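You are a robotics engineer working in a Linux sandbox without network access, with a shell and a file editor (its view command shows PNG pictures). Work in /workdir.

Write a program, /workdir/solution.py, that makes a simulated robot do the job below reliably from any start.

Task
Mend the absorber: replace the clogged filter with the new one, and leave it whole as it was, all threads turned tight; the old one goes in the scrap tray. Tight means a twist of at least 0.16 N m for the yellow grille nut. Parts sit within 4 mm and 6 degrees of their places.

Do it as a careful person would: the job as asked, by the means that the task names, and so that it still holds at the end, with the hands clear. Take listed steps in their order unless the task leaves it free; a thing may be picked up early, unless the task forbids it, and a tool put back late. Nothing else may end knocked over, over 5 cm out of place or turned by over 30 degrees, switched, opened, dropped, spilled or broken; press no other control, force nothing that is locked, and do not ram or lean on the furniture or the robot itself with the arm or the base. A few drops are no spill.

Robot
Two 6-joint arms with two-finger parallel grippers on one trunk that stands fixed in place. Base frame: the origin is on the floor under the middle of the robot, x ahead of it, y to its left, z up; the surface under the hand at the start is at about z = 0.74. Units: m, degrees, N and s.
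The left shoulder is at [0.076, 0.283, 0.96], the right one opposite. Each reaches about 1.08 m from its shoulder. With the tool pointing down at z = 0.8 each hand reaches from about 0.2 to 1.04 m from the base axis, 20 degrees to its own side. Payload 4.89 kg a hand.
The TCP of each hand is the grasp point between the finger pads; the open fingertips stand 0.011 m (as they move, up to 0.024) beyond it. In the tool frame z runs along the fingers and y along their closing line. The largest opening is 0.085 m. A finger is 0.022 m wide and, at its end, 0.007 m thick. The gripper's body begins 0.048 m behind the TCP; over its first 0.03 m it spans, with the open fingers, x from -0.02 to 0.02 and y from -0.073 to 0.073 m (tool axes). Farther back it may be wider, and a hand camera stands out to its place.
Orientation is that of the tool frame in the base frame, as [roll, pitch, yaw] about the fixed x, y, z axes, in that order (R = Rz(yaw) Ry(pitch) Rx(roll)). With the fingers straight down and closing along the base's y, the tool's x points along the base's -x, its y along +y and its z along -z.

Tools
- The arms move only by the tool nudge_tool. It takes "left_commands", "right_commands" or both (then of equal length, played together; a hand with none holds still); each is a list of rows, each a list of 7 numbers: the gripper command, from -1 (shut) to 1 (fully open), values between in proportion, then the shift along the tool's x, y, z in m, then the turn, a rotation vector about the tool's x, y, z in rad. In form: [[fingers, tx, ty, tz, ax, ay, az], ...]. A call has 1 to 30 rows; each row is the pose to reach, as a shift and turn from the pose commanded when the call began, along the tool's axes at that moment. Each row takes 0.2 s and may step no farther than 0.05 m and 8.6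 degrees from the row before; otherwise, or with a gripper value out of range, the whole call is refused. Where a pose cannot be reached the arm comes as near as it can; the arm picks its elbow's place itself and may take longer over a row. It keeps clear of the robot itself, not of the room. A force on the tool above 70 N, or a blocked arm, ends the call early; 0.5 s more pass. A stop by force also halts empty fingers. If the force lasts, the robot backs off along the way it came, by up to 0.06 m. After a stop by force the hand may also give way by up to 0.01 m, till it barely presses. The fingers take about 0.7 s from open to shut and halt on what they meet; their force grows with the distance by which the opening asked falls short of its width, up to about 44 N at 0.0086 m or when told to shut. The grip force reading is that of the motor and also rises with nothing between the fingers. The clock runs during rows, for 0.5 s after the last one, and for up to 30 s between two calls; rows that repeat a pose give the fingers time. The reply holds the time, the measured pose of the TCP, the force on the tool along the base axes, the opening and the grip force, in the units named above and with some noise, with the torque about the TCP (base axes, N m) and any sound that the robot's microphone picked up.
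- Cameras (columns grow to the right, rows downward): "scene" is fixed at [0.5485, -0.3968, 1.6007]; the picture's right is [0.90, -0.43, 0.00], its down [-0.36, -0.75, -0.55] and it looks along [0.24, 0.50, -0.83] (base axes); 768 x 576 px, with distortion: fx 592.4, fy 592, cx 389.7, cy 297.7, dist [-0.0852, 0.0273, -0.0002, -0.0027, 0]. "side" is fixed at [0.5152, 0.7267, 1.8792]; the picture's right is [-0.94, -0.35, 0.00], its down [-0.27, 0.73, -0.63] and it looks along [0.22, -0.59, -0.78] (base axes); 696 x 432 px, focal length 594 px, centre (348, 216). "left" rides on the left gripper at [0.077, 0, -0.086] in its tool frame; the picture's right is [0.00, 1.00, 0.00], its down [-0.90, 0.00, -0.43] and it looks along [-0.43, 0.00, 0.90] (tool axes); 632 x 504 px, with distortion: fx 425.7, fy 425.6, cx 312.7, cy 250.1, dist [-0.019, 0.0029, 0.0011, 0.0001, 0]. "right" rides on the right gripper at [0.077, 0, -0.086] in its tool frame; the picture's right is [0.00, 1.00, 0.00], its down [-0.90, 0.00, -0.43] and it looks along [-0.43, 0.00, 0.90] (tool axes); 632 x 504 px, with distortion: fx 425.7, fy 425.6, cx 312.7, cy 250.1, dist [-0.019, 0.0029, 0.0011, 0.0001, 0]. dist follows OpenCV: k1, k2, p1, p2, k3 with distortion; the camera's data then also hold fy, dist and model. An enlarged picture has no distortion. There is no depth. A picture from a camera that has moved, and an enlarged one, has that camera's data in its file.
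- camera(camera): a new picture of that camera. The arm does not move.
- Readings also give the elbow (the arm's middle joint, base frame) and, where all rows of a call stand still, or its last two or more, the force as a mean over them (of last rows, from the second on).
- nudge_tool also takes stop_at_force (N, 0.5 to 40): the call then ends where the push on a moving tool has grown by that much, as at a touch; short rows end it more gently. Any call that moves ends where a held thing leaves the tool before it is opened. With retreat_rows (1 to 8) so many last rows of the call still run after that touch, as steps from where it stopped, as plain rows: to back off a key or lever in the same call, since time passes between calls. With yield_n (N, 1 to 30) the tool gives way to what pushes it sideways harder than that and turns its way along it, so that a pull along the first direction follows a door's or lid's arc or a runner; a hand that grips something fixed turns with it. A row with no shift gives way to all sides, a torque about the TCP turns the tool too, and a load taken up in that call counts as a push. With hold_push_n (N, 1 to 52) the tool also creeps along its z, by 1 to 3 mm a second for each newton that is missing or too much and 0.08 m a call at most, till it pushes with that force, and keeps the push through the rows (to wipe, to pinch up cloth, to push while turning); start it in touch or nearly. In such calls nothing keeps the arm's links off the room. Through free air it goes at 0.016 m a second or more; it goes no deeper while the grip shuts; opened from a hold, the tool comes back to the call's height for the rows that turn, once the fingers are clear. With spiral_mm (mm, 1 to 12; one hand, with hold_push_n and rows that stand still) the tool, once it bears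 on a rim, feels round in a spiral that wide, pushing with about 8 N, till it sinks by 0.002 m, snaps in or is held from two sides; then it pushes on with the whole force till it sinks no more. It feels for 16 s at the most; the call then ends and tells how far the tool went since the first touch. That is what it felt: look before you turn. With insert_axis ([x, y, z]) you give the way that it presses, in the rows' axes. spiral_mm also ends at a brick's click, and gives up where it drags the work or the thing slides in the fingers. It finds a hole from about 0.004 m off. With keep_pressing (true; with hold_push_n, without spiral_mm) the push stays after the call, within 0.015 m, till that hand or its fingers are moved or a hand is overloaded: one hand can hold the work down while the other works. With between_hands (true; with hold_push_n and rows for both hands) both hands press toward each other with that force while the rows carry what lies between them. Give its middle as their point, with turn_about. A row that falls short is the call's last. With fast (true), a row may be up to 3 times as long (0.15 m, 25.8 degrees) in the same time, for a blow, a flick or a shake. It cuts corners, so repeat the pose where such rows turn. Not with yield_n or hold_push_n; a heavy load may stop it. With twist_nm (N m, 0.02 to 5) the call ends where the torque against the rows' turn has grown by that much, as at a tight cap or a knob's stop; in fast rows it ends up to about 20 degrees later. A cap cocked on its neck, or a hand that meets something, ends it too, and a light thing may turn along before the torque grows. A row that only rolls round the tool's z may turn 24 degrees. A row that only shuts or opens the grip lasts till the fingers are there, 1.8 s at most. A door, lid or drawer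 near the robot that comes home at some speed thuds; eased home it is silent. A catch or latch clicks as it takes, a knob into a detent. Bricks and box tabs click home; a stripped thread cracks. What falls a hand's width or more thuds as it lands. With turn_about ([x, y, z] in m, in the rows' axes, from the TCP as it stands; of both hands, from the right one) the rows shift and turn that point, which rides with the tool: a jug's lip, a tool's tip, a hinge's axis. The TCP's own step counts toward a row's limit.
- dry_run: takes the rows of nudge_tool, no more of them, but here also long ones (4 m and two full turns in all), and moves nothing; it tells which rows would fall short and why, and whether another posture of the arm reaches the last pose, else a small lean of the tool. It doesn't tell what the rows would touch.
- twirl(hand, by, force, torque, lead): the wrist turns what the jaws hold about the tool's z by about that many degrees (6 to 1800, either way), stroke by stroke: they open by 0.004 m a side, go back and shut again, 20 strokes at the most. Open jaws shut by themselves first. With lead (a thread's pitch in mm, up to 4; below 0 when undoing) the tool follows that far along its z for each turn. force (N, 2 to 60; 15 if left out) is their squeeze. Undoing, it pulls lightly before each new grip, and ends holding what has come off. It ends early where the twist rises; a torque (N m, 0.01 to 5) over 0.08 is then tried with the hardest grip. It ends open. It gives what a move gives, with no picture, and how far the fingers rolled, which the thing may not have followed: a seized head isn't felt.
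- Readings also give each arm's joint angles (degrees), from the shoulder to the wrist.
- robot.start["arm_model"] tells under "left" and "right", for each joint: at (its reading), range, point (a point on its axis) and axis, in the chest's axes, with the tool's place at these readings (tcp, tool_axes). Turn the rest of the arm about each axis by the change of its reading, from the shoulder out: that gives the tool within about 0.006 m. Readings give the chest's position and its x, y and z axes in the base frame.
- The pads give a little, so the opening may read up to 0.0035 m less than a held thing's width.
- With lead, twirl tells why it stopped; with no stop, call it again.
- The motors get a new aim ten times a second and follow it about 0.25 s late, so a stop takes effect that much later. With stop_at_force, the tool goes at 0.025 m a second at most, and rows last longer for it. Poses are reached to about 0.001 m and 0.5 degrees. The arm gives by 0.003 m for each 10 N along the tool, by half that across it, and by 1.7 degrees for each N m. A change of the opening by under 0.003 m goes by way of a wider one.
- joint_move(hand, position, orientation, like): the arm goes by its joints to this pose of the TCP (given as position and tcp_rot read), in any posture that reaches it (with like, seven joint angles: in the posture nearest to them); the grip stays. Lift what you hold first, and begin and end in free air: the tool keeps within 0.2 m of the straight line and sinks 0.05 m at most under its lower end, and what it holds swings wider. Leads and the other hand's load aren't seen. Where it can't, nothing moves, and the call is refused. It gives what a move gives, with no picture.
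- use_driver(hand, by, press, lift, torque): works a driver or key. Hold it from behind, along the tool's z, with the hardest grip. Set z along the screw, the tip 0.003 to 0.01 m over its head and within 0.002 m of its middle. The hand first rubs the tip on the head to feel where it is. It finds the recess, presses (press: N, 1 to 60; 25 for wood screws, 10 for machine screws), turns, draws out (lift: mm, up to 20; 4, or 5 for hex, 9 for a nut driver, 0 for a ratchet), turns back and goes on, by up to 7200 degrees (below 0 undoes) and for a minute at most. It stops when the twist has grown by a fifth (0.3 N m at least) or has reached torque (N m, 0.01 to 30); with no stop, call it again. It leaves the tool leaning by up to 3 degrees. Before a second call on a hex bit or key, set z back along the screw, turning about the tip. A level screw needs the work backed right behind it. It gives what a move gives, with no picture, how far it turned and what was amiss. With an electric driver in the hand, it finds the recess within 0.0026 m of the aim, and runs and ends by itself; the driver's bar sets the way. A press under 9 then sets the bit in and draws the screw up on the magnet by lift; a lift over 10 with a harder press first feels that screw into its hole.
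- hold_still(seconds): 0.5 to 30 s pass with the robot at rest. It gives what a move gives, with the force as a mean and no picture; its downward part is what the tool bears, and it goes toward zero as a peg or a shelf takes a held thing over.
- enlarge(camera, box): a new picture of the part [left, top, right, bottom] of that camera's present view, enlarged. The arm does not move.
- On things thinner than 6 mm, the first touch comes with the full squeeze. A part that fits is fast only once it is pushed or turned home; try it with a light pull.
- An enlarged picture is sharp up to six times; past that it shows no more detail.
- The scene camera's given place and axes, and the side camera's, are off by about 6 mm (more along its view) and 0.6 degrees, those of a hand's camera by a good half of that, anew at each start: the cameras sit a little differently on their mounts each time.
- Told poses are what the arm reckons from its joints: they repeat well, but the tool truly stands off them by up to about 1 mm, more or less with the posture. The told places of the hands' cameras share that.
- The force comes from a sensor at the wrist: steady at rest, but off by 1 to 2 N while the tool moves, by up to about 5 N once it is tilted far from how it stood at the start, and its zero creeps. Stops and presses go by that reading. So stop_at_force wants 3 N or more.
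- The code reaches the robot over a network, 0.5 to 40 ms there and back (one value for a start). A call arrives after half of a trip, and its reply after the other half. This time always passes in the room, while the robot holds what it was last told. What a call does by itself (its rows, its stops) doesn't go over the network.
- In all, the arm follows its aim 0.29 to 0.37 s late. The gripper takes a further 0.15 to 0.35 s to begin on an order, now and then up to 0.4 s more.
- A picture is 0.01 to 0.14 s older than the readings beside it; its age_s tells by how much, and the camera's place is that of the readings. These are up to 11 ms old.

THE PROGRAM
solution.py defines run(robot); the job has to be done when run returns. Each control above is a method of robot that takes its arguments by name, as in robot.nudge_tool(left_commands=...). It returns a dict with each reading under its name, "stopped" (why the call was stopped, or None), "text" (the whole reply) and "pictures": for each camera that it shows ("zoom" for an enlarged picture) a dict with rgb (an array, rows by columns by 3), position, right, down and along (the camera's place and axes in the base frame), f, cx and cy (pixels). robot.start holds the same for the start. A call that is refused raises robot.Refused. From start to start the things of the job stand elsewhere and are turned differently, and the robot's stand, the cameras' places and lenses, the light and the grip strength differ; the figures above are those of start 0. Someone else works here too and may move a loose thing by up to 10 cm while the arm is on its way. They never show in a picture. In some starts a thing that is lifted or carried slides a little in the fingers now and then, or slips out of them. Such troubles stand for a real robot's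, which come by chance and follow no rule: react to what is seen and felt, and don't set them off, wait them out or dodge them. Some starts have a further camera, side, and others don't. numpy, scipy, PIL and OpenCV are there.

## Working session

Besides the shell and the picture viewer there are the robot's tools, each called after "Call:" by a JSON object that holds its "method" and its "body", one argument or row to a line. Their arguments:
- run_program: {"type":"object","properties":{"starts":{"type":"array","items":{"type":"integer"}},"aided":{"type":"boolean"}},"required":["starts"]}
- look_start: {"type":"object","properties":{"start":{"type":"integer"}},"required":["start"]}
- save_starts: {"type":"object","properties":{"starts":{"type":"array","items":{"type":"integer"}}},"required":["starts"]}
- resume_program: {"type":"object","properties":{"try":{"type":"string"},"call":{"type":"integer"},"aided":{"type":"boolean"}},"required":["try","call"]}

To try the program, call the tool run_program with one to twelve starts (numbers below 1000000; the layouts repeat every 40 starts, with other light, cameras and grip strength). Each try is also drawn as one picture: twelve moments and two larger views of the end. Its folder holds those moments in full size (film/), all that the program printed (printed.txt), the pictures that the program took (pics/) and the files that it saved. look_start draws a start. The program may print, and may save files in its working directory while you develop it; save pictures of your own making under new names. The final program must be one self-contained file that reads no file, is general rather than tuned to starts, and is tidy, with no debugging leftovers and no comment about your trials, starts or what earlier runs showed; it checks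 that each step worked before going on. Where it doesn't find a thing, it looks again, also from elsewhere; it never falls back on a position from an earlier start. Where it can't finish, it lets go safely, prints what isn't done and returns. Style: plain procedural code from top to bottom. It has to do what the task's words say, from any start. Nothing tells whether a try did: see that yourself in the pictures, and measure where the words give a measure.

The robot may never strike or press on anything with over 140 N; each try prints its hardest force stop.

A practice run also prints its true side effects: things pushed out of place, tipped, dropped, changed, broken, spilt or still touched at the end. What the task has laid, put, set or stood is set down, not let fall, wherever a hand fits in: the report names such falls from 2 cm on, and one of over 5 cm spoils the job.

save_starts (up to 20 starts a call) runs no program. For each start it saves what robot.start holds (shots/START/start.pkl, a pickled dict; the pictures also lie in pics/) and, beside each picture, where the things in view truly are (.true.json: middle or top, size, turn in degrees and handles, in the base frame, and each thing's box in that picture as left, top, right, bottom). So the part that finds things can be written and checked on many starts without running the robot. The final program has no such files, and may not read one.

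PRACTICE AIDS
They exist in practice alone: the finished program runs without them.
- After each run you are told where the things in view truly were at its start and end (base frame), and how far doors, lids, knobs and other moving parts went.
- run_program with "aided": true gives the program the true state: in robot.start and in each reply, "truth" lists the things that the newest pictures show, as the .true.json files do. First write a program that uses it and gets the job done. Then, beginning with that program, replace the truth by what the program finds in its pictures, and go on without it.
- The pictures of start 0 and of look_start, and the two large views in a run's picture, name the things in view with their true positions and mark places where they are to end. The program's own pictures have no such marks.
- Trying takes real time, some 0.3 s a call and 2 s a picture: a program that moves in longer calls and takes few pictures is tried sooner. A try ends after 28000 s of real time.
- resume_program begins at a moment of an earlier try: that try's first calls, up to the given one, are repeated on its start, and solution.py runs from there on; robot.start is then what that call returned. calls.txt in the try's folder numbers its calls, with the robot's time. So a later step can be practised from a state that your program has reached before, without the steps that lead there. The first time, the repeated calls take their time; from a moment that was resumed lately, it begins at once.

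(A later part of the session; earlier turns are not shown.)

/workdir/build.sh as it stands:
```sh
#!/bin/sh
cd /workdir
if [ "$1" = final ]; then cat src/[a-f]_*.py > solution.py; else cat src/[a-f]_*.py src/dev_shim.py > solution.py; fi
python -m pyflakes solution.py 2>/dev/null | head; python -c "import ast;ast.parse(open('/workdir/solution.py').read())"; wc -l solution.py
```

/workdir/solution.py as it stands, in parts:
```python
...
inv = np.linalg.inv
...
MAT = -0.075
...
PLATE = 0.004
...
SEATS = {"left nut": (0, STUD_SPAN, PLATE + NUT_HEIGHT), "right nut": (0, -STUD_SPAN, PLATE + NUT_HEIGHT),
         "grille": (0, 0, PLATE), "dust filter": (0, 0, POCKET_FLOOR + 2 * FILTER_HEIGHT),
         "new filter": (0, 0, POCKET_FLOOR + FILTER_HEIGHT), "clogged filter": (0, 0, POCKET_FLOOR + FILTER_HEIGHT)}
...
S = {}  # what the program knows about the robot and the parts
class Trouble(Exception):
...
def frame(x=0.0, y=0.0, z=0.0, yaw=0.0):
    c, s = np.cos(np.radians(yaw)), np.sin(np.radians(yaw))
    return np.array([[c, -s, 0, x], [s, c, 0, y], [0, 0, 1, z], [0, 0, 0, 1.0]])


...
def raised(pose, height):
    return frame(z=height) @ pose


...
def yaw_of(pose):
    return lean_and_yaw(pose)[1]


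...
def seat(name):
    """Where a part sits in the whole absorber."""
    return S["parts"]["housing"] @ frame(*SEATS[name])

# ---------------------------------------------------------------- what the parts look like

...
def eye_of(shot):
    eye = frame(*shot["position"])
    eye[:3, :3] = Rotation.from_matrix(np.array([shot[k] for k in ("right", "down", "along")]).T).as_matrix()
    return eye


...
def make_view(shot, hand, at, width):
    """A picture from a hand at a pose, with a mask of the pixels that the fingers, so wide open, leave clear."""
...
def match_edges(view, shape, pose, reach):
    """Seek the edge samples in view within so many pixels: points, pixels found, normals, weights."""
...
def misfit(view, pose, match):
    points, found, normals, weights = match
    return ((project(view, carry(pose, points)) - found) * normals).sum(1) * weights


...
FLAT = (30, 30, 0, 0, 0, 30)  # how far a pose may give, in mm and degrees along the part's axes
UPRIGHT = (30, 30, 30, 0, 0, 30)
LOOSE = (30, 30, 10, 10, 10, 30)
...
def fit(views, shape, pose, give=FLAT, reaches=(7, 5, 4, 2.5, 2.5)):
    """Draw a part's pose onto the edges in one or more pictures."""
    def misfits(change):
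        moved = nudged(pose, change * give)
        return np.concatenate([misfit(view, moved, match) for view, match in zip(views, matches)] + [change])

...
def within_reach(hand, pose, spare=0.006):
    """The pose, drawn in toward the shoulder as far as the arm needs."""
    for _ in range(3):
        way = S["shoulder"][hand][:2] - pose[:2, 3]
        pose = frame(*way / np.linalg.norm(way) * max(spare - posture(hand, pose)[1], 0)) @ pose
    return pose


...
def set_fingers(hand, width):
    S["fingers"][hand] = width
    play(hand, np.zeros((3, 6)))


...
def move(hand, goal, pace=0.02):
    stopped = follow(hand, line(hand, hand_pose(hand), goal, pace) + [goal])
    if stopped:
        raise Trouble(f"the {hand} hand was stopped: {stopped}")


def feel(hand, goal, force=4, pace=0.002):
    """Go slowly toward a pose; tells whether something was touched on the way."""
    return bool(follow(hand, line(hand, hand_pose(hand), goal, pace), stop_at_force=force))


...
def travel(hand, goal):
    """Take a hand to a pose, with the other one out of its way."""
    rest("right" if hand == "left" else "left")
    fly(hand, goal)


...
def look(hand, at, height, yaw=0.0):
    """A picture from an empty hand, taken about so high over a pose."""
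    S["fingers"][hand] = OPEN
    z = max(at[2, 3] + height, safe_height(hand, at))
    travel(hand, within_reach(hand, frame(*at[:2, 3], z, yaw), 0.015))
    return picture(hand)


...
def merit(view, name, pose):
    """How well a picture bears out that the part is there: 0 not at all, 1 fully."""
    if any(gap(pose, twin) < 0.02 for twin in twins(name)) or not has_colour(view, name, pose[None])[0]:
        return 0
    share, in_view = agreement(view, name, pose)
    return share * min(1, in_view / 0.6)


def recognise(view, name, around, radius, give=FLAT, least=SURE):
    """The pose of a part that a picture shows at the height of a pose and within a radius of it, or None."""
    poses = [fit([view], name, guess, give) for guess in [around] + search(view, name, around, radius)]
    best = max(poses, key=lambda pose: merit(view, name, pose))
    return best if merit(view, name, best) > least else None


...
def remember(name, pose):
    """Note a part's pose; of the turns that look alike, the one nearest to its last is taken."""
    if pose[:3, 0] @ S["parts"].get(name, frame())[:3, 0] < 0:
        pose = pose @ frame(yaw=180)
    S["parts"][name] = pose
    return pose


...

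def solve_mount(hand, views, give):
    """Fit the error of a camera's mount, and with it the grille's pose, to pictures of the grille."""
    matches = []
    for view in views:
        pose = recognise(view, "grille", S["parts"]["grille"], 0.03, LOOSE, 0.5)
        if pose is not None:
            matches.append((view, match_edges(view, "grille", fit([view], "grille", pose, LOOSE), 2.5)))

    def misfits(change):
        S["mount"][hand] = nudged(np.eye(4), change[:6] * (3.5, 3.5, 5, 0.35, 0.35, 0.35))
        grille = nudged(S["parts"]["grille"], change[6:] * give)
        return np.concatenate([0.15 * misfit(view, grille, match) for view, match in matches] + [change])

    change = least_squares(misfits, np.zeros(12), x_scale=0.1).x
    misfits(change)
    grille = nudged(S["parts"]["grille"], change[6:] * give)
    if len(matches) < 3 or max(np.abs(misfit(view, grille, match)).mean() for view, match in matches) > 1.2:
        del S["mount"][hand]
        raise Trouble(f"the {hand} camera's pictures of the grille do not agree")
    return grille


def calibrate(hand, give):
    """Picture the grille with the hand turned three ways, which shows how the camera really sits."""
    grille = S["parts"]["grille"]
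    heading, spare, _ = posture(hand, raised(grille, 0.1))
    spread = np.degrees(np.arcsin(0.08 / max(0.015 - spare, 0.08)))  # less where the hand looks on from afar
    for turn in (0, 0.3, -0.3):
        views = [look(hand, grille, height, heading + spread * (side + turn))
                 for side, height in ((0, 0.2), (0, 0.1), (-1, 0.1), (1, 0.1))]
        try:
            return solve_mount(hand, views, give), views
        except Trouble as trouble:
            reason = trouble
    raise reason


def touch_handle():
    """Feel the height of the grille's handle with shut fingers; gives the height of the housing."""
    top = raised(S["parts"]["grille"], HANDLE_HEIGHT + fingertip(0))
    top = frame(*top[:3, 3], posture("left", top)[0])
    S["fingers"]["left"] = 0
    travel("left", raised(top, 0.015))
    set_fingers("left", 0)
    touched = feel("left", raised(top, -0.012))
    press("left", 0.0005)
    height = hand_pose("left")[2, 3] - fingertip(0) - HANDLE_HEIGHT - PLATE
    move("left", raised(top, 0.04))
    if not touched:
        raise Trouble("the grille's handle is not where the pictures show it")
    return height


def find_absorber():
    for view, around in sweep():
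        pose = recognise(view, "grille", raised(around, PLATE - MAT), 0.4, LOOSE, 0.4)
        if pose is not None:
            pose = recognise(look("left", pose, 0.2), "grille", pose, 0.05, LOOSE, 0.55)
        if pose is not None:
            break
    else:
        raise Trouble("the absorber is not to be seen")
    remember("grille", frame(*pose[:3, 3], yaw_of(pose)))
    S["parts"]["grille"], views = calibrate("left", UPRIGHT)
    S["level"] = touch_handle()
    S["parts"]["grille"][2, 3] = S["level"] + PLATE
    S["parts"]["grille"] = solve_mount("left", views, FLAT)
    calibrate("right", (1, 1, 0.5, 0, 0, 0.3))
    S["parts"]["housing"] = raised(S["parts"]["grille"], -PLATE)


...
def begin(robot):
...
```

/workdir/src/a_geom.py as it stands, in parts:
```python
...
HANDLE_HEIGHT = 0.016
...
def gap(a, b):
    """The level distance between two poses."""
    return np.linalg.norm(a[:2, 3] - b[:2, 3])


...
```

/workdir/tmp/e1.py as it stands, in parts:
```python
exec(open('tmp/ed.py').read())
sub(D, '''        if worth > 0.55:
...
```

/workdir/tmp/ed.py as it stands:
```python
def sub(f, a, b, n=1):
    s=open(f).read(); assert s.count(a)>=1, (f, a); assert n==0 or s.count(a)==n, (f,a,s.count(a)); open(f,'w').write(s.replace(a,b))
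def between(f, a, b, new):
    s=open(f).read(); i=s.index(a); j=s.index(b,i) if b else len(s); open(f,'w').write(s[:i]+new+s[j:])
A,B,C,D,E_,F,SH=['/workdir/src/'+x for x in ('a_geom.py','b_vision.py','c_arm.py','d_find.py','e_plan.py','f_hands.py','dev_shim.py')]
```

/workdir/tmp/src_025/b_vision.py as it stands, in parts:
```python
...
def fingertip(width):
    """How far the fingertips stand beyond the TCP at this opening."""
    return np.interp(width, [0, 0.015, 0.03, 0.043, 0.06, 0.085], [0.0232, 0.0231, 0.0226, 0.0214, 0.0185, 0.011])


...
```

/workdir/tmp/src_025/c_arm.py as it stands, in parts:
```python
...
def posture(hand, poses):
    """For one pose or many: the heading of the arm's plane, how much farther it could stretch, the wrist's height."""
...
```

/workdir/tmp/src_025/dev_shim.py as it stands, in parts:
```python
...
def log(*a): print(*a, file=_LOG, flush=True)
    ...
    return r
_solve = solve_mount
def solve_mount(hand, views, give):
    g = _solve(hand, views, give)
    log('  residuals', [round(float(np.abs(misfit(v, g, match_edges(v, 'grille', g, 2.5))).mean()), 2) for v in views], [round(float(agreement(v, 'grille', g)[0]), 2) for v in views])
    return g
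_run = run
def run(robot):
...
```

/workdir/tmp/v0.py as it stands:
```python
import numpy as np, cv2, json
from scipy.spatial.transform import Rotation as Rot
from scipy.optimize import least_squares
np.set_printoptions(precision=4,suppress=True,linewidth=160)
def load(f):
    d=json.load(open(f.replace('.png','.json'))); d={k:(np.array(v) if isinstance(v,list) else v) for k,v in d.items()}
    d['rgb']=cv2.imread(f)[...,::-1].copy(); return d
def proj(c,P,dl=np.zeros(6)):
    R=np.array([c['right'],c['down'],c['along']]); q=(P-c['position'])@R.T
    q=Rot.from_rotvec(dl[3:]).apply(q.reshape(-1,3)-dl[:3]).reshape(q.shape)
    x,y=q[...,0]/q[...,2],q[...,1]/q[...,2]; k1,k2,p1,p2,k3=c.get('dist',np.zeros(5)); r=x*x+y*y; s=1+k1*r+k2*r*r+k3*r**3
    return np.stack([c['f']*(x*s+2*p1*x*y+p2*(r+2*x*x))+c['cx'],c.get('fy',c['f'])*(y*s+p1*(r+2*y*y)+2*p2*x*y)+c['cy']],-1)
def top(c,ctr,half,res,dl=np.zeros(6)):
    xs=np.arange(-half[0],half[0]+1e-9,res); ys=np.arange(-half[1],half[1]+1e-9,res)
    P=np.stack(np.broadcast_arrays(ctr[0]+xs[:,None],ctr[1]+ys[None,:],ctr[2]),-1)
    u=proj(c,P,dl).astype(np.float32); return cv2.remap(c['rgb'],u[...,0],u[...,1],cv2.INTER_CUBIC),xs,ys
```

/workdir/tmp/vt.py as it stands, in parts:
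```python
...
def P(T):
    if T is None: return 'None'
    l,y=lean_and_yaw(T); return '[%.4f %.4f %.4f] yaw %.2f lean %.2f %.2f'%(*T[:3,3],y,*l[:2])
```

```bash
cd /workdir && cat > tmp/e2.py <<'EOF'
exec(open('tmp/ed.py').read())
between(D, 'def solve_mount(', '''    def misfits(change):''', '''def match_grille(views):
    """The grille's edges in the pictures that show it; to a camera that sits off its place it seems higher or lower."""
    matches = []
    for view in views:
        poses = [recognise(view, "grille", raised(S["parts"]["grille"], height), 0.03, LOOSE, 0.5)
                 for height in (0, -0.012, 0.012)]
        poses = [fit([view], "grille", pose, LOOSE) for pose in poses if pose is not None]
        if poses:
            best = max(poses, key=lambda pose: merit(view, "grille", pose))
            matches.append((view, match_edges(view, "grille", best, 2.5)))
    return matches


def solve_mount(hand, matches, give):
    """Fit the error of a camera's mount, and with it the grille's pose, to the grille's edges in pictures."""
''')
sub(D, '''        views = [look(hand, grille, height, heading + spread * (side + turn))
                 for side, height in ((0, 0.2), (0, 0.1), (-1, 0.1), (1, 0.1))]
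        try:
            return solve_mount(hand, views, give), views
''', '''        matches = match_grille([look(hand, grille, height, heading + spread * (side + turn))
                                for side, height in ((0, 0.2), (0, 0.1), (-1, 0.1), (1, 0.1))])
        try:
            return solve_mount(hand, matches, give), matches
''')
sub(D, '''    S["parts"]["grille"], views = calibrate("left", UPRIGHT)''', '''    S["parts"]["grille"], matches = calibrate("left", UPRIGHT)''')
sub(D, '''solve_mount("left", views, FLAT)''', '''solve_mount("left", matches, FLAT)''')
sub(D, '''    travel("left", raised(top, 0.015))
    set_fingers("left", 0)
    touched = feel("left", raised(top, -0.012))
''', '''    travel("left", within_reach("left", raised(top, 0.035), 0.0005))
    set_fingers("left", 0)
    touched = feel("left", raised(top, -0.03))
''')
sub(D, '''    move("left", raised(top, 0.04))
''', '''    move("left", within_reach("left", raised(top, 0.05), 0.0005))
''')
between(SH, '_solve = solve_mount', '_run = run', '''_solve = solve_mount
def solve_mount(hand, matches, give):
    g = _solve(hand, matches, give)
    log('  mount', P(S['mount'][hand]), 'residuals', [round(float(np.abs(misfit(v, g, m)).mean()), 2) for v, m in matches])
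    return g
''')
sub(A, '''frame(*SEATS[name])
''', '''frame(*SEATS[name])

''')
EOF
python tmp/e2.py; ./build.sh final; awk 'length>120' solution.py; sed -n '108,116p' solution.py; cat > tmp/p3.py <<'EOF'
exec(open('tmp/vt.py').read())
class R: pass
r=R(); r.start=pickle.load(open('shots/201/start.pkl','rb'))
for extra in ((0,0,0),(0,0,10),(5,-6,8),(0,0,-28),(-8,6,-36)):
    begin(r); e0=S['eye in hand']['left'].copy(); S['eye in hand']['left']=e0@frame(*np.array(extra)*1e-3)
    def load(n):
        s=v0.load('runs/026_start201/pics/%03d_left.png'%n); at=eye_of(s)@inv(e0); return make_view(s,'left',at,0.085)
    v=load(3); around=frame(0.82,0.15,S['level']+MAT); t=time.time()
    pose=recognise(v,'grille',raised(around,PLATE-MAT),0.4,LOOSE,0.4)
    pose=recognise(load(6),'grille',pose,0.05,LOOSE,0.55); print(extra,P(pose))
    remember('grille',frame(*pose[:3,3],yaw_of(pose)))
    views=[load(n) for n in (8,10,13,17)]
    t=time.time(); ms=match_grille(views); print('  t %.1f'%(time.time()-t),len(ms))
    S['parts']['grille']=g=solve_mount('left',ms,UPRIGHT); print('  g',P(g),P(S['mount']['left']))
    S['level']=0.8278; S['parts']['grille'][2,3]=S['level']+PLATE
    h=solve_mount('left',ms,FLAT); print('  h',P(h),P(S['mount']['left']),[np.abs(misfit(v,h,m)).mean().round(2) for v,m in ms])
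    # as the right hand would: true pose known, mount unknown
    del S['mount']['left']; S['parts']['grille']=h; ms=match_grille(views)
    try: k=solve_mount('left',ms,(1,1,0.5,0,0,0.3)); print('  k',P(k),P(S['mount']['left']),[np.abs(misfit(v,k,m)).mean().round(2) for v,m in ms])
    except Trouble as e: print('  k',e)
EOF
python tmp/p3.py 2>&1 | sed 's/np.float64//g'
```

```text
1487 solution.py
def seat(name):
    """Where a part sits in the whole absorber."""
    return S["parts"]["housing"] @ frame(*SEATS[name])


# ---------------------------------------------------------------- what the parts look like

def rim(x, y, half_x, half_y, step=0.003):
    """Samples along a rectangle, one row each: the point and the way out."""
(0, 0, 0) [0.8211 0.0659 0.8166] yaw -0.17 lean -0.33 0.29
  t 8.9 4
  g [0.8182 0.0702 0.8183] yaw -0.11 lean 0.00 0.00 [0.0029 -0.0020 -0.0019] yaw 0.07 lean 0.00 0.25
  h [0.8182 0.0703 0.8318] yaw -0.11 lean 0.00 0.00 [0.0029 0.0036 -0.0140] yaw 0.07 lean -0.05 0.25 [(0.52), (0.45), (0.59), (0.51)]
  k [0.8182 0.0703 0.8316] yaw -0.11 lean 0.00 0.00 [0.0029 0.0036 -0.0139] yaw 0.07 lean -0.05 0.25 [(0.52), (0.46), (0.59), (0.51)]
(0, 0, 10) [0.8254 0.0659 0.8076] yaw -0.17 lean -0.32 0.29
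  t 9.2 4
  g [0.8182 0.0702 0.8107] yaw -0.10 lean 0.00 0.00 [0.0028 -0.0051 -0.0050] yaw 0.07 lean 0.03 0.25
  h [0.8182 0.0703 0.8318] yaw -0.11 lean 0.00 0.00 [0.0028 0.0036 -0.0240] yaw 0.08 lean -0.05 0.25 [(0.53), (0.47), (0.59), (0.49)]
  k [0.8182 0.0703 0.8316] yaw -0.11 lean 0.00 0.00 [0.0028 0.0035 -0.0238] yaw 0.08 lean -0.05 0.25 [(0.53), (0.47), (0.59), (0.49)]
(5, -6, 8) [0.8191 0.0709 0.8068] yaw -0.17 lean -0.32 0.29
  t 9.4 4
  g [0.8183 0.0702 0.8079] yaw -0.16 lean 0.00 0.00 [-0.0019 -0.0005 -0.0005] yaw 0.11 lean -0.02 0.18
  h [0.8183 0.0703 0.8318] yaw -0.16 lean 0.00 0.00 [-0.0019 0.0094 -0.0220] yaw 0.11 lean -0.10 0.18 [(0.55), (0.48), (0.6), (0.5)]
  k [0.8183 0.0703 0.8315] yaw -0.16 lean 0.00 0.00 [-0.0019 0.0093 -0.0217] yaw 0.11 lean -0.10 0.18 [(0.55), (0.48), (0.6), (0.5)]
(0, 0, -28) [0.8090 0.0659 0.8419] yaw -0.17 lean -0.32 0.29
  t 9.3 4
  g [0.8182 0.0703 0.8397] yaw -0.12 lean 0.00 0.00 [0.0028 0.0069 0.0067] yaw 0.07 lean -0.08 0.26
  h [0.8182 0.0703 0.8318] yaw -0.12 lean 0.00 0.00 [0.0028 0.0036 0.0138] yaw 0.07 lean -0.05 0.25 [(0.49), (0.42), (0.59), (0.52)]
  k [0.8182 0.0703 0.8319] yaw -0.12 lean 0.00 0.00 [0.0028 0.0037 0.0138] yaw 0.07 lean -0.05 0.25 [(0.49), (0.42), (0.58), (0.52)]
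(-8, 6, -36) [0.8110 0.0579 0.8517] yaw -0.17 lean -0.32 0.29
  t 9.2 4
  g [0.8182 0.0703 0.8502] yaw -0.03 lean 0.00 0.00 [0.0104 0.0055 0.0054] yaw 0.01 lean -0.05 0.37
  h [0.8182 0.0703 0.8318] yaw -0.03 lean 0.00 0.00 [0.0104 -0.0021 0.0218] yaw 0.01 lean 0.02 0.36 [(0.48), (0.41), (0.61), (0.55)]
  k [0.8182 0.0703 0.8320] yaw -0.03 lean 0.00 0.00 [0.0104 -0.0020 0.0216] yaw 0.01 lean 0.02 0.36 [(0.48), (0.41), (0.61), (0.55)]
```

```bash
cd /workdir && cat > tmp/p5.py <<'EOF'
exec(open('tmp/vt.py').read())
class R: pass
r=R(); r.start=pickle.load(open('shots/201/start.pkl','rb')); begin(r); print(S['shoulder'])
for x,y in ((0.87,0.02),(0.87,-0.03),(0.92,0.02),(0.82,0.07)):
    top=frame(x,y,0.8318+HANDLE_HEIGHT+fingertip(0))
    print(x,y,[round(float(posture('left',raised(top,h))[1]),4) for h in (0,0.015,0.035,0.05)],gap(within_reach('left',raised(top,0.035),0.0005),top))
import collections
c=collections.Counter()
for f in glob.glob('shots/*/pics/000_scene.true.json'):
    for t in (lambda d: d if isinstance(d,list) else d.get('things',d))(json.load(open(f))):
        if t['name']=='blue grille': c[tuple(t['centre'])]+=1
print(c)
EOF
python tmp/p5.py
```

```text
{'left': array([0.0601, 0.4201, 0.96  ]), 'right': array([ 0.0601, -0.4199,  0.96  ])}
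0.87 0.02 [0.009, 0.0061, 0.0017, -0.0019] 0.0
0.87 -0.03 [-0.014, -0.0169, -0.0212, -0.0247] 0.022025587408766138
0.92 0.02 [-0.0357, -0.0386, -0.0427, -0.0461] 0.04388160021556656
0.82 0.07 [0.0752, 0.0719, 0.0672, 0.0633] 0.0
Counter({(0.82, 0.12, 0.837): 14, (0.82, 0.07, 0.837): 5, (0.87, 0.02, 0.837): 4, (0.92, 0.22, 0.837): 3, (0.87, 0.22, 0.837): 3, (0.82, 0.22, 0.837): 3, (0.87, 0.12, 0.837): 3, (0.82, 0.17, 0.837): 2, (0.87, 0.07, 0.837): 2, (0.87, 0.17, 0.837): 1, (0.82, 0.02, 0.837): 1})
```

```bash
cd /workdir && ./build.sh && echo "PROBE = True" >> solution.py
```

```text
1628 solution.py
```

Call:
{"method": "run_program", "body": {
  "starts": [201,203,207],
  "aided": true
}}

```text
start 201: the program ran to its end; ended at 939 s after 440 calls; force stops 0; side effects: none; picture: runs/028_start201/film.png
truly, at the start (base frame, m): new filter middle [0.905, -0.125, 0.761], turned -90.0 degrees; white dust filter middle [0.82, 0.07, 0.817], turned -90.0 degrees; blue grille middle [0.82, 0.07, 0.837], turned -90.0 degrees; yellow grille nut middle [0.82, 0.143, 0.839], turned -90.0 degrees; yellow grille nut middle [0.82, -0.003, 0.839], turned -90.0 degrees; scrap tray top [0.738, -0.2, 0.756], turned -90.0 degrees; scrap tray middle [0.738, -0.2, 0.763], turned -90.0 degrees
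truly, at the end (base frame, m): new filter middle [0.821, 0.069, 0.799], turned -90.0 degrees; white dust filter middle [0.819, 0.069, 0.817], turned -90.0 degrees; blue grille middle [0.82, 0.07, 0.837], turned -90.0 degrees; yellow grille nut middle [0.82, 0.142, 0.839], turned -43.0 degrees; yellow grille nut middle [0.82, -0.004, 0.839], turned -37.0 degrees; clogged filter middle [0.738, -0.201, 0.765], turned -90.0 degrees; scrap tray top [0.738, -0.2, 0.756], turned -90.0 degrees; absorber housing middle [0.82, 0.069, 0.795], turned -90.0 degrees; absorber work board middle [0.81, 0.07, 0.75], turned -90.0 degrees; absorber leaflet middle [1.105, -0.045, 0.873], turned -85.0 degrees; scrap tray middle [0.738, -0.2, 0.763], turned -90.0 degrees; clothes brush middle [1.105, 0.38, 0.757], turned -170.0 degrees
Starting over with the dust filter: the fingers shut to 0.0029 m, which is not the dust filter.
The filter is changed, the absorber is whole and both nuts are tight.
probe right nut [-0.26, -0.23, -0.23, -0.2, -0.17, -0.07, -0.13, -0.23, -0.24, -0.19, -0.22, -0.17, -0.19, -0.14]
probe left nut [0.31]

start 203: the program ran to its end; ended at 1005 s after 471 calls; force stops 0; side effects: none; picture: runs/028_start203/film.png
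truly, at the start (base frame, m): new filter middle [0.955, -0.175, 0.761], turned -90.0 degrees; white dust filter middle [0.87, 0.02, 0.817], turned -90.0 degrees; blue grille middle [0.87, 0.02, 0.837], turned -90.0 degrees; yellow grille nut middle [0.87, 0.093, 0.839], turned -90.0 degrees; yellow grille nut middle [0.87, -0.053, 0.839], turned -90.0 degrees; scrap tray top [0.788, -0.25, 0.756], turned -90.0 degrees; scrap tray middle [0.788, -0.25, 0.763], turned -90.0 degrees; absorber housing middle [0.87, 0.02, 0.795], turned -90.0 degrees
truly, at the end (base frame, m): new filter middle [0.87, 0.019, 0.799], turned -90.0 degrees; white dust filter middle [0.871, 0.02, 0.817], turned -90.0 degrees; blue grille middle [0.87, 0.02, 0.837], turned -90.0 degrees; yellow grille nut middle [0.87, 0.092, 0.839], turned -45.0 degrees; yellow grille nut middle [0.87, -0.054, 0.839], turned 148.0 degrees; clogged filter middle [0.788, -0.25, 0.765], turned -90.0 degrees; scrap tray top [0.788, -0.25, 0.756], turned -90.0 degrees; absorber housing middle [0.87, 0.019, 0.795], turned -90.0 degrees; absorber work board middle [0.86, 0.02, 0.75], turned -90.0 degrees; absorber leaflet middle [1.165, 0.026, 0.873], turned -84.0 degrees; scrap tray middle [0.788, -0.25, 0.763], turned -90.0 degrees; clothes brush middle [1.155, 0.33, 0.757], turned -170.0 degrees
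Starting over with the right nut: the right nut has slid in the fingers.
Starting over with the right nut: the right nut has slid in the fingers.
The filter is changed, the absorber is whole and both nuts are tight.
probe right nut [-0.27, -0.24, -0.22, -0.17, -0.12, -0.11, -0.15, -0.23, -0.17, -0.23, -0.2, -0.14, -0.13, -0.18]
probe left nut [0.32]

start 207: the program ran to its end; ended at 1080 s after 491 calls; force stops 0; side effects: none; picture: runs/028_start207/film.png
truly, at the start (base frame, m): new filter middle [0.955, -0.075, 0.761], turned -90.0 degrees; white dust filter middle [0.87, 0.12, 0.817], turned -90.0 degrees; blue grille middle [0.87, 0.12, 0.837], turned -90.0 degrees; yellow grille nut middle [0.87, 0.193, 0.839], turned -90.0 degrees; yellow grille nut middle [0.87, 0.047, 0.839], turned -90.0 degrees; scrap tray top [0.788, -0.15, 0.756], turned -90.0 degrees; absorber housing middle [0.87, 0.12, 0.795], turned -90.0 degrees; absorber work board middle [0.86, 0.12, 0.75], turned -90.0 degrees; scrap tray middle [0.788, -0.15, 0.763], turned -90.0 degrees
truly, at the end (base frame, m): new filter middle [0.871, 0.12, 0.799], turned -90.0 degrees; white dust filter middle [0.87, 0.12, 0.817], turned -90.0 degrees; blue grille middle [0.871, 0.119, 0.837], turned -90.0 degrees; yellow grille nut middle [0.87, 0.192, 0.839], turned -78.0 degrees; yellow grille nut middle [0.87, 0.046, 0.839], turned -39.0 degrees; clogged filter middle [0.788, -0.15, 0.765], turned -90.0 degrees; scrap tray top [0.788, -0.15, 0.756], turned -90.0 degrees; absorber housing middle [0.87, 0.119, 0.795], turned -90.0 degrees; absorber work board middle [0.86, 0.12, 0.75], turned -90.0 degrees; absorber leaflet middle [1.18, 0.074, 0.873], turned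 -78.0 degrees; scrap tray middle [0.788, -0.15, 0.763], turned -90.0 degrees; clothes brush middle [1.155, 0.43, 0.757], turned -170.0 degrees
Starting over with the grille: the fingers shut to 0.0000 m, which is not the grille.
Starting over with the grille: the grille has slipped out of the fingers.
Starting over with the right nut: the right nut has slid in the fingers.
The filter is changed, the absorber is whole and both nuts are tight.
probe right nut [-0.27, -0.31, -0.19, -0.23, -0.19, -0.21, -0.08, -0.12, -0.13, -0.14, -0.05, -0.12, -0.08, -0.02]
probe left nut [0.42]
```

```bash
cd /workdir && grep -h '  mount' runs/028_start201/log.txt | cut -c1-150; for s in 203 207; do echo "== $s"; grep -B7 '^! start_thread' runs/028_start$s/log.txt | grep -E 'true in hand|< in_hand|agreement|^!' | cut -c1-150; done; python tmp/dig.py '028*' | cut -c1-1100
```

```text
  mount [0.0017 -0.0010 -0.0011] yaw 0.1 lean -0.0 0.2 residuals [0.53, 0.46, 0.61, 0.52]
  mount [0.0017 0.0045 -0.0131] yaw 0.1 lean -0.1 0.2 residuals [0.55, 0.46, 0.6, 0.51]
  mount [0.0013 0.0037 0.0091] yaw 0.2 lean -0.0 0.0 residuals [0.56, 0.55, 0.52, 0.57]
== 203
  true in hand right nut [-0.002   0.0002 -0.0108] yaw -179.0 tilt 0 nominal [0.0000 0.0000 -0.0097] yaw -30.0 lean 0.0 0.0
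< in_hand [0.0054 0.0003 -0.0097] yaw -30.0 lean -0.0 0.0
  agreement [0.6  0.78]
! start_thread the right nut has slid in the fingers
  true in hand right nut [-0.0001  0.0003 -0.0148] yaw -179.0 tilt 0 nominal [0.0000 0.0000 -0.0097] yaw -30.0 lean 0.0 0.0
< in_hand [0.0028 0.0002 -0.0097] yaw -30.0 lean 0.0 0.0
  agreement [0.75 0.76]
! start_thread the right nut has slid in the fingers
== 207
  true in hand right nut [-0.0002  0.0002 -0.0139] yaw -120.0 tilt 0 nominal [0.0000 0.0000 -0.0097] yaw 30.0 lean 0.0 0.0
< in_hand [0.0037 0.0000 -0.0097] yaw 30.0 lean 0.0 0.0
  agreement [0.71 0.76]
! start_thread the right nut has slid in the fingers
028_start201 Lnut mat @41 n54 !!notinplace ; Rnut mat @95 n52 !!notinplace ; grille mat @147 n15 !!notinplace l (-0.4,0.0,0.4|0.97) ; dust mat @162 n15 !!notinplace l (-0.3,0.1,0.5|0.99) ; clogged tray @177 n21 !!notinplace r (-0.9,-0.1,0.7|0.91) ; new H @198 n24 !!notinplace r (-0.4,0.4,0.4|0.96) ; dust H @222 n34 !!notinplace l !!231 pick the fingers shut to 0.0029 m, which is not the dust filter l (-0.4,0.3,0.4|0.98) ; grille H @256 n19 !!notinplace l (-0.1,0.0,-0.2|0.93) ; Rnut H @275 n67 !!notinplace l (0.0,0.2,0.0|1.) T0.33 ; Lnut H @342 n66 !!notinplace l (-0.1,0.1,0.0|1.) T0.31 ; clogged tray @408 n32 
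028_start203 Lnut mat @39 n54 !!notinplace ; Rnut mat @93 n54 !!notinplace ; grille mat @147 n15 !!notinplace l (-0.2,0.1,0.6|0.98) ; dust mat @162 n15 !!notinplace l (-0.3,0.1,0.8|0.99) ; clogged tray @177 n20 lowclogged:0.78 !!notinplace r/5 (1.4,-0.0,0.5|0.91) ; new H @197 n21 !!notinplace r/5 (-0.4,0.3,0.2|0.93) lownew:0.74 ; dust H @218 n19 !!notinplace l (-0.2,0.1,0.6|0.91) ; grille H @237 n19 !!notinplace l (-0.5,0.1,0.4|0.98) ; Rnut H @256 n113 !!notinplace r (5.4,0.3,0.0|0.6) !!268 start_thread the right nut has slid in the fingers r (2.8,0.2,0.0|0.75) r (1.1,0.0,0.0|1.) T0.36 ; Lnut H @369 n68 !!notinplace l (1.3,0.2,0.0|0.76) T0.35 ; clogged tray @437 n34 
028_start207 Lnut mat @40 n54 !!notinplace ; Rnut mat @94 n52 !!notinplace ; grille mat @146 n15 !!notinplace l (0.7,-0.1,0.7|1.) ; dust mat @161 n15 !!notinplace l (-0.8,-0.1,-6.4|1.) ; clogged tray @176 n19 !!notinplace l/5 (2.0,-0.1,0.5|0.95) lowclogged:0.79 ; new H @195 n22 !!notinplace r/15 (0.1,0.1,0.7|0.86) ; dust H @217 n19 !!notinplace l (-0.6,-0.1,0.2|0.97) ; grille H @236 n65 !!notinplace l !!245 pick the fingers shut to 0.0000 m, which is not the grille l stop262:left hand): the held thing left the tool !!262 put the grille has slipped out of the fingers l (-0.4,0.0,0.7|1.) !!notinplace l (-0.1,-0.2,0.2|0.96) ; Rnut H @301 n89 !!notinplace l (3.7,0.0,0.0|0.71) !!312 start_thread the right nut has slid in the fingers l (0.7,-0.1,0.0|1.) T0.39 ; Lnut H @390 n69 !!notinplace l (1.4,0.1,0.0|0.98) T0.36 ; clogged tray @459 n32 lowclogged:0.79
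```

```bash
cd /workdir && cp -r src tmp/src_029 && ./build.sh final && awk 'length>120' solution.py | wc -l && grep -cE "PROBE|DROPS|RESUME|pickle|truth" solution.py; cp solution.py tmp/final_029.py; md5sum solution.py
```

```text
1487 solution.py
0
0
e0f0be4873d547afd82f0481c5610fe0  solution.py
```

Call:
{"method": "run_program", "body": {
  "starts": [212,213,214,215,216,217,218,219,220,221,222,223],
  "aided": false
}}

```text
start 212: the program ran to its end; ended at 873 s after 405 calls; force stops 0; side effects: none; picture: runs/029_start212/film.png
truly, at the start (base frame, m): new filter middle [0.943, -0.15, 0.761], turned -93.0 degrees; white dust filter middle [0.87, 0.12, 0.817], turned -90.0 degrees; blue grille middle [0.87, 0.12, 0.837], turned -90.0 degrees; yellow grille nut middle [0.87, 0.193, 0.839], turned -90.0 degrees; yellow grille nut middle [0.87, 0.047, 0.839], turned -90.0 degrees; scrap tray top [0.788, -0.15, 0.756], turned -90.0 degrees; scrap tray middle [0.788, -0.15, 0.763], turned -90.0 degrees
truly, at the end (base frame, m): new filter middle [0.871, 0.119, 0.799], turned -90.0 degrees; white dust filter middle [0.871, 0.118, 0.817], turned -90.0 degrees; blue grille middle [0.87, 0.119, 0.837], turned -90.0 degrees; yellow grille nut middle [0.871, 0.192, 0.839], turned -74.0 degrees; yellow grille nut middle [0.87, 0.046, 0.839], turned -47.0 degrees; clogged filter middle [0.788, -0.151, 0.765], turned -90.0 degrees; scrap tray top [0.788, -0.15, 0.756], turned -90.0 degrees
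Starting over with the grille: the grille is no longer where it was seen.
The filter is changed, the absorber is whole and both nuts are tight.

start 213: the program ran to its end; ended at 860 s after 413 calls; force stops 0; side effects: none; picture: runs/029_start213/film.png
truly, at the start (base frame, m): new filter middle [0.896, -0.16, 0.761], turned -160.0 degrees; white dust filter middle [0.82, 0.07, 0.817], turned -90.0 degrees; blue grille middle [0.82, 0.07, 0.837], turned -90.0 degrees; yellow grille nut middle [0.82, 0.143, 0.839], turned -90.0 degrees; yellow grille nut middle [0.82, -0.003, 0.839], turned -90.0 degrees; scrap tray top [0.738, -0.2, 0.756], turned -90.0 degrees; scrap tray middle [0.738, -0.2, 0.763], turned -90.0 degrees; absorber housing middle [0.82, 0.07, 0.795], turned -90.0 degrees; absorber work board middle [0.81, 0.07, 0.75], turned -90.0 degrees
truly, at the end (base frame, m): new filter middle [0.821, 0.068, 0.799], turned 90.0 degrees; white dust filter middle [0.82, 0.069, 0.817], turned -90.0 degrees; blue grille middle [0.82, 0.069, 0.837], turned -90.0 degrees; yellow grille nut middle [0.82, 0.142, 0.839], turned -40.0 degrees; yellow grille nut middle [0.82, -0.004, 0.839], turned -55.0 degrees; clogged filter middle [0.738, -0.2, 0.765], turned -90.0 degrees; scrap tray top [0.738, -0.2, 0.756], turned -90.0 degrees; teal t-shirt middle [0.729, 0.685, 0.778], its own corners (two of the hem, then the upper outer ends) [[0.738, 0.807, 0.746], [0.719, 0.658, 0.745], [0.786, 0.679, 0.745], [0.753, 0.723, 0.75]], the middle of its top edge [0.755, 0.727, 0.77], 18% lying open; laundry basket middle [0.725, 0.69, 0.78], turned -90.0 degrees
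Starting over with the new filter: the fingers met something on their way to the new filter.
The filter is changed, the absorber is whole and both nuts are tight.

start 214: the program ran to its end; ended at 770 s after 387 calls; force stops 0; side effects: none; picture: runs/029_start214/film.png
truly, at the start (base frame, m): new filter middle [0.894, -0.003, 0.761], turned 10.0 degrees; white dust filter middle [0.82, 0.22, 0.817], turned -90.0 degrees; blue grille middle [0.82, 0.22, 0.837], turned -90.0 degrees; yellow grille nut middle [0.82, 0.293, 0.839], turned -90.0 degrees; yellow grille nut middle [0.82, 0.147, 0.839], turned -90.0 degrees; scrap tray top [0.738, -0.05, 0.756], turned -90.0 degrees; scrap tray middle [0.738, -0.05, 0.763], turned -90.0 degrees; absorber housing middle [0.82, 0.22, 0.795], turned -90.0 degrees; absorber work board middle [0.81, 0.22, 0.75], turned -90.0 degrees
truly, at the end (base frame, m): new filter middle [0.82, 0.22, 0.799], turned -90.0 degrees; white dust filter middle [0.82, 0.221, 0.817], turned -90.0 degrees; blue grille middle [0.82, 0.219, 0.837], turned -90.0 degrees; yellow grille nut middle [0.82, 0.293, 0.839], turned -61.0 degrees; yellow grille nut middle [0.82, 0.147, 0.839], turned -73.0 degrees; clogged filter middle [0.739, -0.05, 0.765], turned -90.0 degrees; scrap tray top [0.738, -0.05, 0.756], turned -90.0 degrees
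The filter is changed, the absorber is whole and both nuts are tight.

start 215: the program ran to its end; ended at 813 s after 395 calls; force stops 0; side effects: none; picture: runs/029_start215/film.png
truly, at the start (base frame, m): new filter middle [0.955, -0.175, 0.761], turned -90.0 degrees; white dust filter middle [0.87, 0.02, 0.817], turned -90.0 degrees; blue grille middle [0.87, 0.02, 0.837], turned -90.0 degrees; yellow grille nut middle [0.87, 0.093, 0.839], turned -90.0 degrees; yellow grille nut middle [0.87, -0.053, 0.839], turned -90.0 degrees; scrap tray top [0.788, -0.25, 0.756], turned -90.0 degrees; scrap tray middle [0.788, -0.25, 0.763], turned -90.0 degrees
truly, at the end (base frame, m): new filter middle [0.871, 0.019, 0.799], turned -90.0 degrees; white dust filter middle [0.871, 0.019, 0.817], turned -90.0 degrees; blue grille middle [0.871, 0.019, 0.837], turned -90.0 degrees; yellow grille nut middle [0.871, 0.092, 0.839], turned -74.0 degrees; yellow grille nut middle [0.87, -0.054, 0.839], turned -74.0 degrees; clogged filter middle [0.789, -0.25, 0.765], turned -90.0 degrees; scrap tray top [0.788, -0.25, 0.756], turned -90.0 degrees; teal t-shirt middle [0.779, 0.635, 0.778], its own corners (two of the hem, then the upper outer ends) [[0.788, 0.757, 0.746], [0.769, 0.608, 0.745], [0.836, 0.629, 0.745], [0.803, 0.673, 0.75]], the middle of its top edge [0.805, 0.677, 0.77], 18% lying open; laundry basket middle [0.775, 0.64, 0.78], turned -90.0 degrees
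The filter is changed, the absorber is whole and both nuts are tight.

start 216: the program ran to its end; ended at 859 s after 412 calls; force stops 0; side effects: none; picture: runs/029_start216/film.png
truly, at the start (base frame, m): new filter middle [0.905, -0.075, 0.761], turned -90.0 degrees; white dust filter middle [0.82, 0.12, 0.817], turned -90.0 degrees; blue grille middle [0.82, 0.12, 0.837], turned -90.0 degrees; yellow grille nut middle [0.82, 0.193, 0.839], turned -90.0 degrees; yellow grille nut middle [0.82, 0.047, 0.839], turned -90.0 degrees; scrap tray top [0.738, -0.15, 0.756], turned -90.0 degrees; scrap tray middle [0.738, -0.15, 0.763], turned -90.0 degrees; absorber housing middle [0.82, 0.12, 0.795], turned -90.0 degrees; absorber work board middle [0.81, 0.12, 0.75], turned -90.0 degrees
truly, at the end (base frame, m): new filter middle [0.821, 0.119, 0.799], turned -90.0 degrees; white dust filter middle [0.821, 0.119, 0.817], turned -90.0 degrees; blue grille middle [0.821, 0.119, 0.837], turned -90.0 degrees; yellow grille nut middle [0.821, 0.192, 0.839], turned -72.0 degrees; yellow grille nut middle [0.821, 0.046, 0.839], turned 94.0 degrees; clogged filter middle [0.739, -0.15, 0.765], turned -90.0 degrees; scrap tray top [0.738, -0.15, 0.756], turned -90.0 degrees
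The filter is changed, the absorber is whole and both nuts are tight.

start 217: the program ran to its end; ended at 1736 s after 1003 calls; force stops 0; side effects: none; picture: runs/029_start217/film.png
truly, at the start (base frame, m): new filter middle [1.004, -0.05, 0.761], turned 108.0 degrees; white dust filter middle [0.92, 0.22, 0.817], turned -90.0 degrees; blue grille middle [0.92, 0.22, 0.837], turned -90.0 degrees; yellow grille nut middle [0.92, 0.293, 0.839], turned -90.0 degrees; yellow grille nut middle [0.92, 0.147, 0.839], turned -90.0 degrees; scrap tray top [0.838, -0.05, 0.756], turned -90.0 degrees; scrap tray middle [0.838, -0.05, 0.763], turned -90.0 degrees
truly, at the end (base frame, m): new filter middle [0.921, 0.237, 0.803], turned 91.0 degrees; white dust filter middle [0.921, 0.236, 0.821], turned -89.0 degrees; blue grille middle [0.921, 0.235, 0.841], turned -89.0 degrees; yellow grille nut middle [0.789, 0.357, 0.76], turned 75.0 degrees; yellow grille nut middle [0.922, 0.162, 0.84], turned -68.0 degrees; clogged filter middle [0.838, -0.051, 0.765], turned -90.0 degrees; scrap tray top [0.838, -0.05, 0.756], turned -90.0 degrees
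Starting over with the left nut: the left nut has slid in the fingers.
Starting over with the left nut: the left nut does not catch on its thread.
Starting over with the left nut: the left nut does not catch on its thread.
Starting over with the left nut: the left nut does not catch on its thread.
Starting over with the left nut: the left nut does not catch on its thread.
Starting over with the left nut: the left nut does not catch on its thread.
Stopped: the left nut does not catch on its thread.
Not done: left nut to the housing.

start 218: the program ran to its end; ended at 850 s after 414 calls; force stops 0; side effects: none; picture: runs/029_start218/film.png
truly, at the start (base frame, m): new filter middle [0.905, 0.025, 0.761], turned -90.0 degrees; white dust filter middle [0.82, 0.22, 0.817], turned -90.0 degrees; blue grille middle [0.82, 0.22, 0.837], turned -90.0 degrees; yellow grille nut middle [0.82, 0.293, 0.839], turned -90.0 degrees; yellow grille nut middle [0.82, 0.147, 0.839], turned -90.0 degrees; scrap tray top [0.738, -0.05, 0.756], turned -90.0 degrees; scrap tray middle [0.738, -0.05, 0.763], turned -90.0 degrees; absorber housing middle [0.82, 0.22, 0.795], turned -90.0 degrees; absorber work board middle [0.81, 0.22, 0.75], turned -90.0 degrees
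truly, at the end (base frame, m): new filter middle [0.821, 0.219, 0.799], turned -90.0 degrees; white dust filter middle [0.821, 0.219, 0.817], turned -90.0 degrees; blue grille middle [0.82, 0.219, 0.837], turned -90.0 degrees; yellow grille nut middle [0.82, 0.292, 0.839], turned -85.0 degrees; yellow grille nut middle [0.82, 0.146, 0.839], turned -71.0 degrees; clogged filter middle [0.739, -0.051, 0.765], turned -90.0 degrees; scrap tray top [0.738, -0.05, 0.756], turned -90.0 degrees
Starting over with the grille: the grille has slipped out of the fingers.
The filter is changed, the absorber is whole and both nuts are tight.

start 219: the program ran to its end; ended at 914 s after 430 calls; force stops 0; side effects: none; picture: runs/029_start219/film.png
truly, at the start (base frame, m): new filter middle [0.902, -0.146, 0.761], turned -172.0 degrees; white dust filter middle [0.82, 0.07, 0.817], turned -90.0 degrees; blue grille middle [0.82, 0.07, 0.837], turned -90.0 degrees; yellow grille nut middle [0.82, 0.143, 0.839], turned -90.0 degrees; yellow grille nut middle [0.82, -0.003, 0.839], turned -90.0 degrees; scrap tray top [0.738, -0.2, 0.756], turned -90.0 degrees; scrap tray middle [0.738, -0.2, 0.763], turned -90.0 degrees; absorber housing middle [0.82, 0.07, 0.795], turned -90.0 degrees
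truly, at the end (base frame, m): new filter middle [0.82, 0.069, 0.799], turned 90.0 degrees; white dust filter middle [0.82, 0.069, 0.817], turned -90.0 degrees; blue grille middle [0.82, 0.069, 0.837], turned -90.0 degrees; yellow grille nut middle [0.82, 0.142, 0.839], turned -74.0 degrees; yellow grille nut middle [0.82, -0.004, 0.839], turned -46.0 degrees; clogged filter middle [0.738, -0.201, 0.765], turned -90.0 degrees; scrap tray top [0.738, -0.2, 0.756], turned -90.0 degrees; teal t-shirt middle [0.729, 0.685, 0.778], its own corners (two of the hem, then the upper outer ends) [[0.738, 0.807, 0.746], [0.719, 0.658, 0.745], [0.786, 0.679, 0.745], [0.753, 0.723, 0.75]], the middle of its top edge [0.755, 0.727, 0.77], 18% lying open; laundry basket middle [0.725, 0.69, 0.78], turned -90.0 degrees
Starting over with the grille: the grille has slipped out of the fingers.
Starting over with the grille: the grille has slipped out of the fingers.
The filter is changed, the absorber is whole and both nuts are tight.

start 220: the program ran to its end; ended at 816 s after 407 calls; force stops 0; side effects: none; picture: runs/029_start220/film.png
truly, at the start (base frame, m): new filter middle [1.005, 0.025, 0.761], turned -90.0 degrees; white dust filter middle [0.92, 0.22, 0.817], turned -90.0 degrees; blue grille middle [0.92, 0.22, 0.837], turned -90.0 degrees; yellow grille nut middle [0.92, 0.293, 0.839], turned -90.0 degrees; yellow grille nut middle [0.92, 0.147, 0.839], turned -90.0 degrees; scrap tray top [0.838, -0.05, 0.756], turned -90.0 degrees; absorber housing middle [0.92, 0.22, 0.795], turned -90.0 degrees
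truly, at the end (base frame, m): new filter middle [0.921, 0.219, 0.799], turned -90.0 degrees; white dust filter middle [0.92, 0.218, 0.817], turned -90.0 degrees; blue grille middle [0.92, 0.219, 0.837], turned -90.0 degrees; yellow grille nut middle [0.92, 0.292, 0.839], turned -136.0 degrees; yellow grille nut middle [0.919, 0.146, 0.839], turned -72.0 degrees; clogged filter middle [0.838, -0.05, 0.765], turned -90.0 degrees; scrap tray top [0.838, -0.05, 0.756], turned -90.0 degrees
The filter is changed, the absorber is whole and both nuts are tight.

start 221: the program ran to its end; ended at 881 s after 441 calls; force stops 0; side effects: none; picture: runs/029_start221/film.png
truly, at the start (base frame, m): new filter middle [1.005, 0.025, 0.761], turned -90.0 degrees; white dust filter middle [0.92, 0.22, 0.817], turned -90.0 degrees; blue grille middle [0.92, 0.22, 0.837], turned -90.0 degrees; yellow grille nut middle [0.92, 0.293, 0.839], turned -90.0 degrees; yellow grille nut middle [0.92, 0.147, 0.839], turned -90.0 degrees; scrap tray top [0.838, -0.05, 0.756], turned -90.0 degrees; absorber housing middle [0.92, 0.22, 0.795], turned -90.0 degrees; absorber work board middle [0.91, 0.22, 0.75], turned -90.0 degrees
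truly, at the end (base frame, m): new filter middle [0.92, 0.219, 0.799], turned -90.0 degrees; white dust filter middle [0.92, 0.219, 0.817], turned -90.0 degrees; blue grille middle [0.92, 0.219, 0.837], turned -90.0 degrees; yellow grille nut middle [0.92, 0.292, 0.839], turned -81.0 degrees; yellow grille nut middle [0.92, 0.146, 0.839], turned -74.0 degrees; clogged filter middle [0.838, -0.051, 0.765], turned -90.0 degrees; scrap tray top [0.838, -0.05, 0.756], turned -90.0 degrees
Starting over with the clogged filter: the clogged filter has slipped out of the fingers.
The filter is changed, the absorber is whole and both nuts are tight.

start 222: the program ran to its end; ended at 941 s after 447 calls; force stops 0; side effects: none; picture: runs/029_start222/film.png
truly, at the start (base frame, m): new filter middle [0.955, 0.025, 0.761], turned -90.0 degrees; white dust filter middle [0.87, 0.22, 0.817], turned -90.0 degrees; blue grille middle [0.87, 0.22, 0.837], turned -90.0 degrees; yellow grille nut middle [0.87, 0.293, 0.839], turned -90.0 degrees; yellow grille nut middle [0.87, 0.147, 0.839], turned -90.0 degrees; scrap tray top [0.788, -0.05, 0.756], turned -90.0 degrees; scrap tray middle [0.788, -0.05, 0.763], turned -90.0 degrees
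truly, at the end (base frame, m): new filter middle [0.871, 0.22, 0.799], turned -90.0 degrees; white dust filter middle [0.87, 0.219, 0.817], turned -90.0 degrees; blue grille middle [0.871, 0.22, 0.837], turned -91.0 degrees; yellow grille nut middle [0.871, 0.293, 0.839], turned -79.0 degrees; yellow grille nut middle [0.87, 0.147, 0.839], turned -71.0 degrees; clogged filter middle [0.788, -0.05, 0.765], turned -90.0 degrees; scrap tray top [0.788, -0.05, 0.756], turned -90.0 degrees
Starting over with the clogged filter: the clogged filter has slipped out of the fingers.
Starting over with the dust filter: the dust filter has slipped out of the fingers.
The filter is changed, the absorber is whole and both nuts are tight.

start 223: the program ran to its end; ended at 848 s after 420 calls; force stops 0; side effects: none; picture: runs/029_start223/film.png
truly, at the start (base frame, m): new filter middle [0.905, -0.075, 0.761], turned -90.0 degrees; white dust filter middle [0.82, 0.12, 0.817], turned -90.0 degrees; blue grille middle [0.82, 0.12, 0.837], turned -90.0 degrees; yellow grille nut middle [0.82, 0.193, 0.839], turned -90.0 degrees; yellow grille nut middle [0.82, 0.047, 0.839], turned -90.0 degrees; scrap tray top [0.738, -0.15, 0.756], turned -90.0 degrees; scrap tray middle [0.738, -0.15, 0.763], turned -90.0 degrees; absorber housing middle [0.82, 0.12, 0.795], turned -90.0 degrees; absorber work board middle [0.81, 0.12, 0.75], turned -90.0 degrees
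truly, at the end (base frame, m): new filter middle [0.821, 0.119, 0.799], turned -90.0 degrees; white dust filter middle [0.821, 0.119, 0.817], turned -90.0 degrees; blue grille middle [0.82, 0.12, 0.837], turned -90.0 degrees; yellow grille nut middle [0.821, 0.192, 0.839], turned -74.0 degrees; yellow grille nut middle [0.82, 0.046, 0.839], turned -48.0 degrees; clogged filter middle [0.738, -0.151, 0.765], turned -90.0 degrees; scrap tray top [0.738, -0.15, 0.756], turned -90.0 degrees
Starting over with the right nut: the right nut has slid in the fingers.
The filter is changed, the absorber is whole and both nuts are tight.
```

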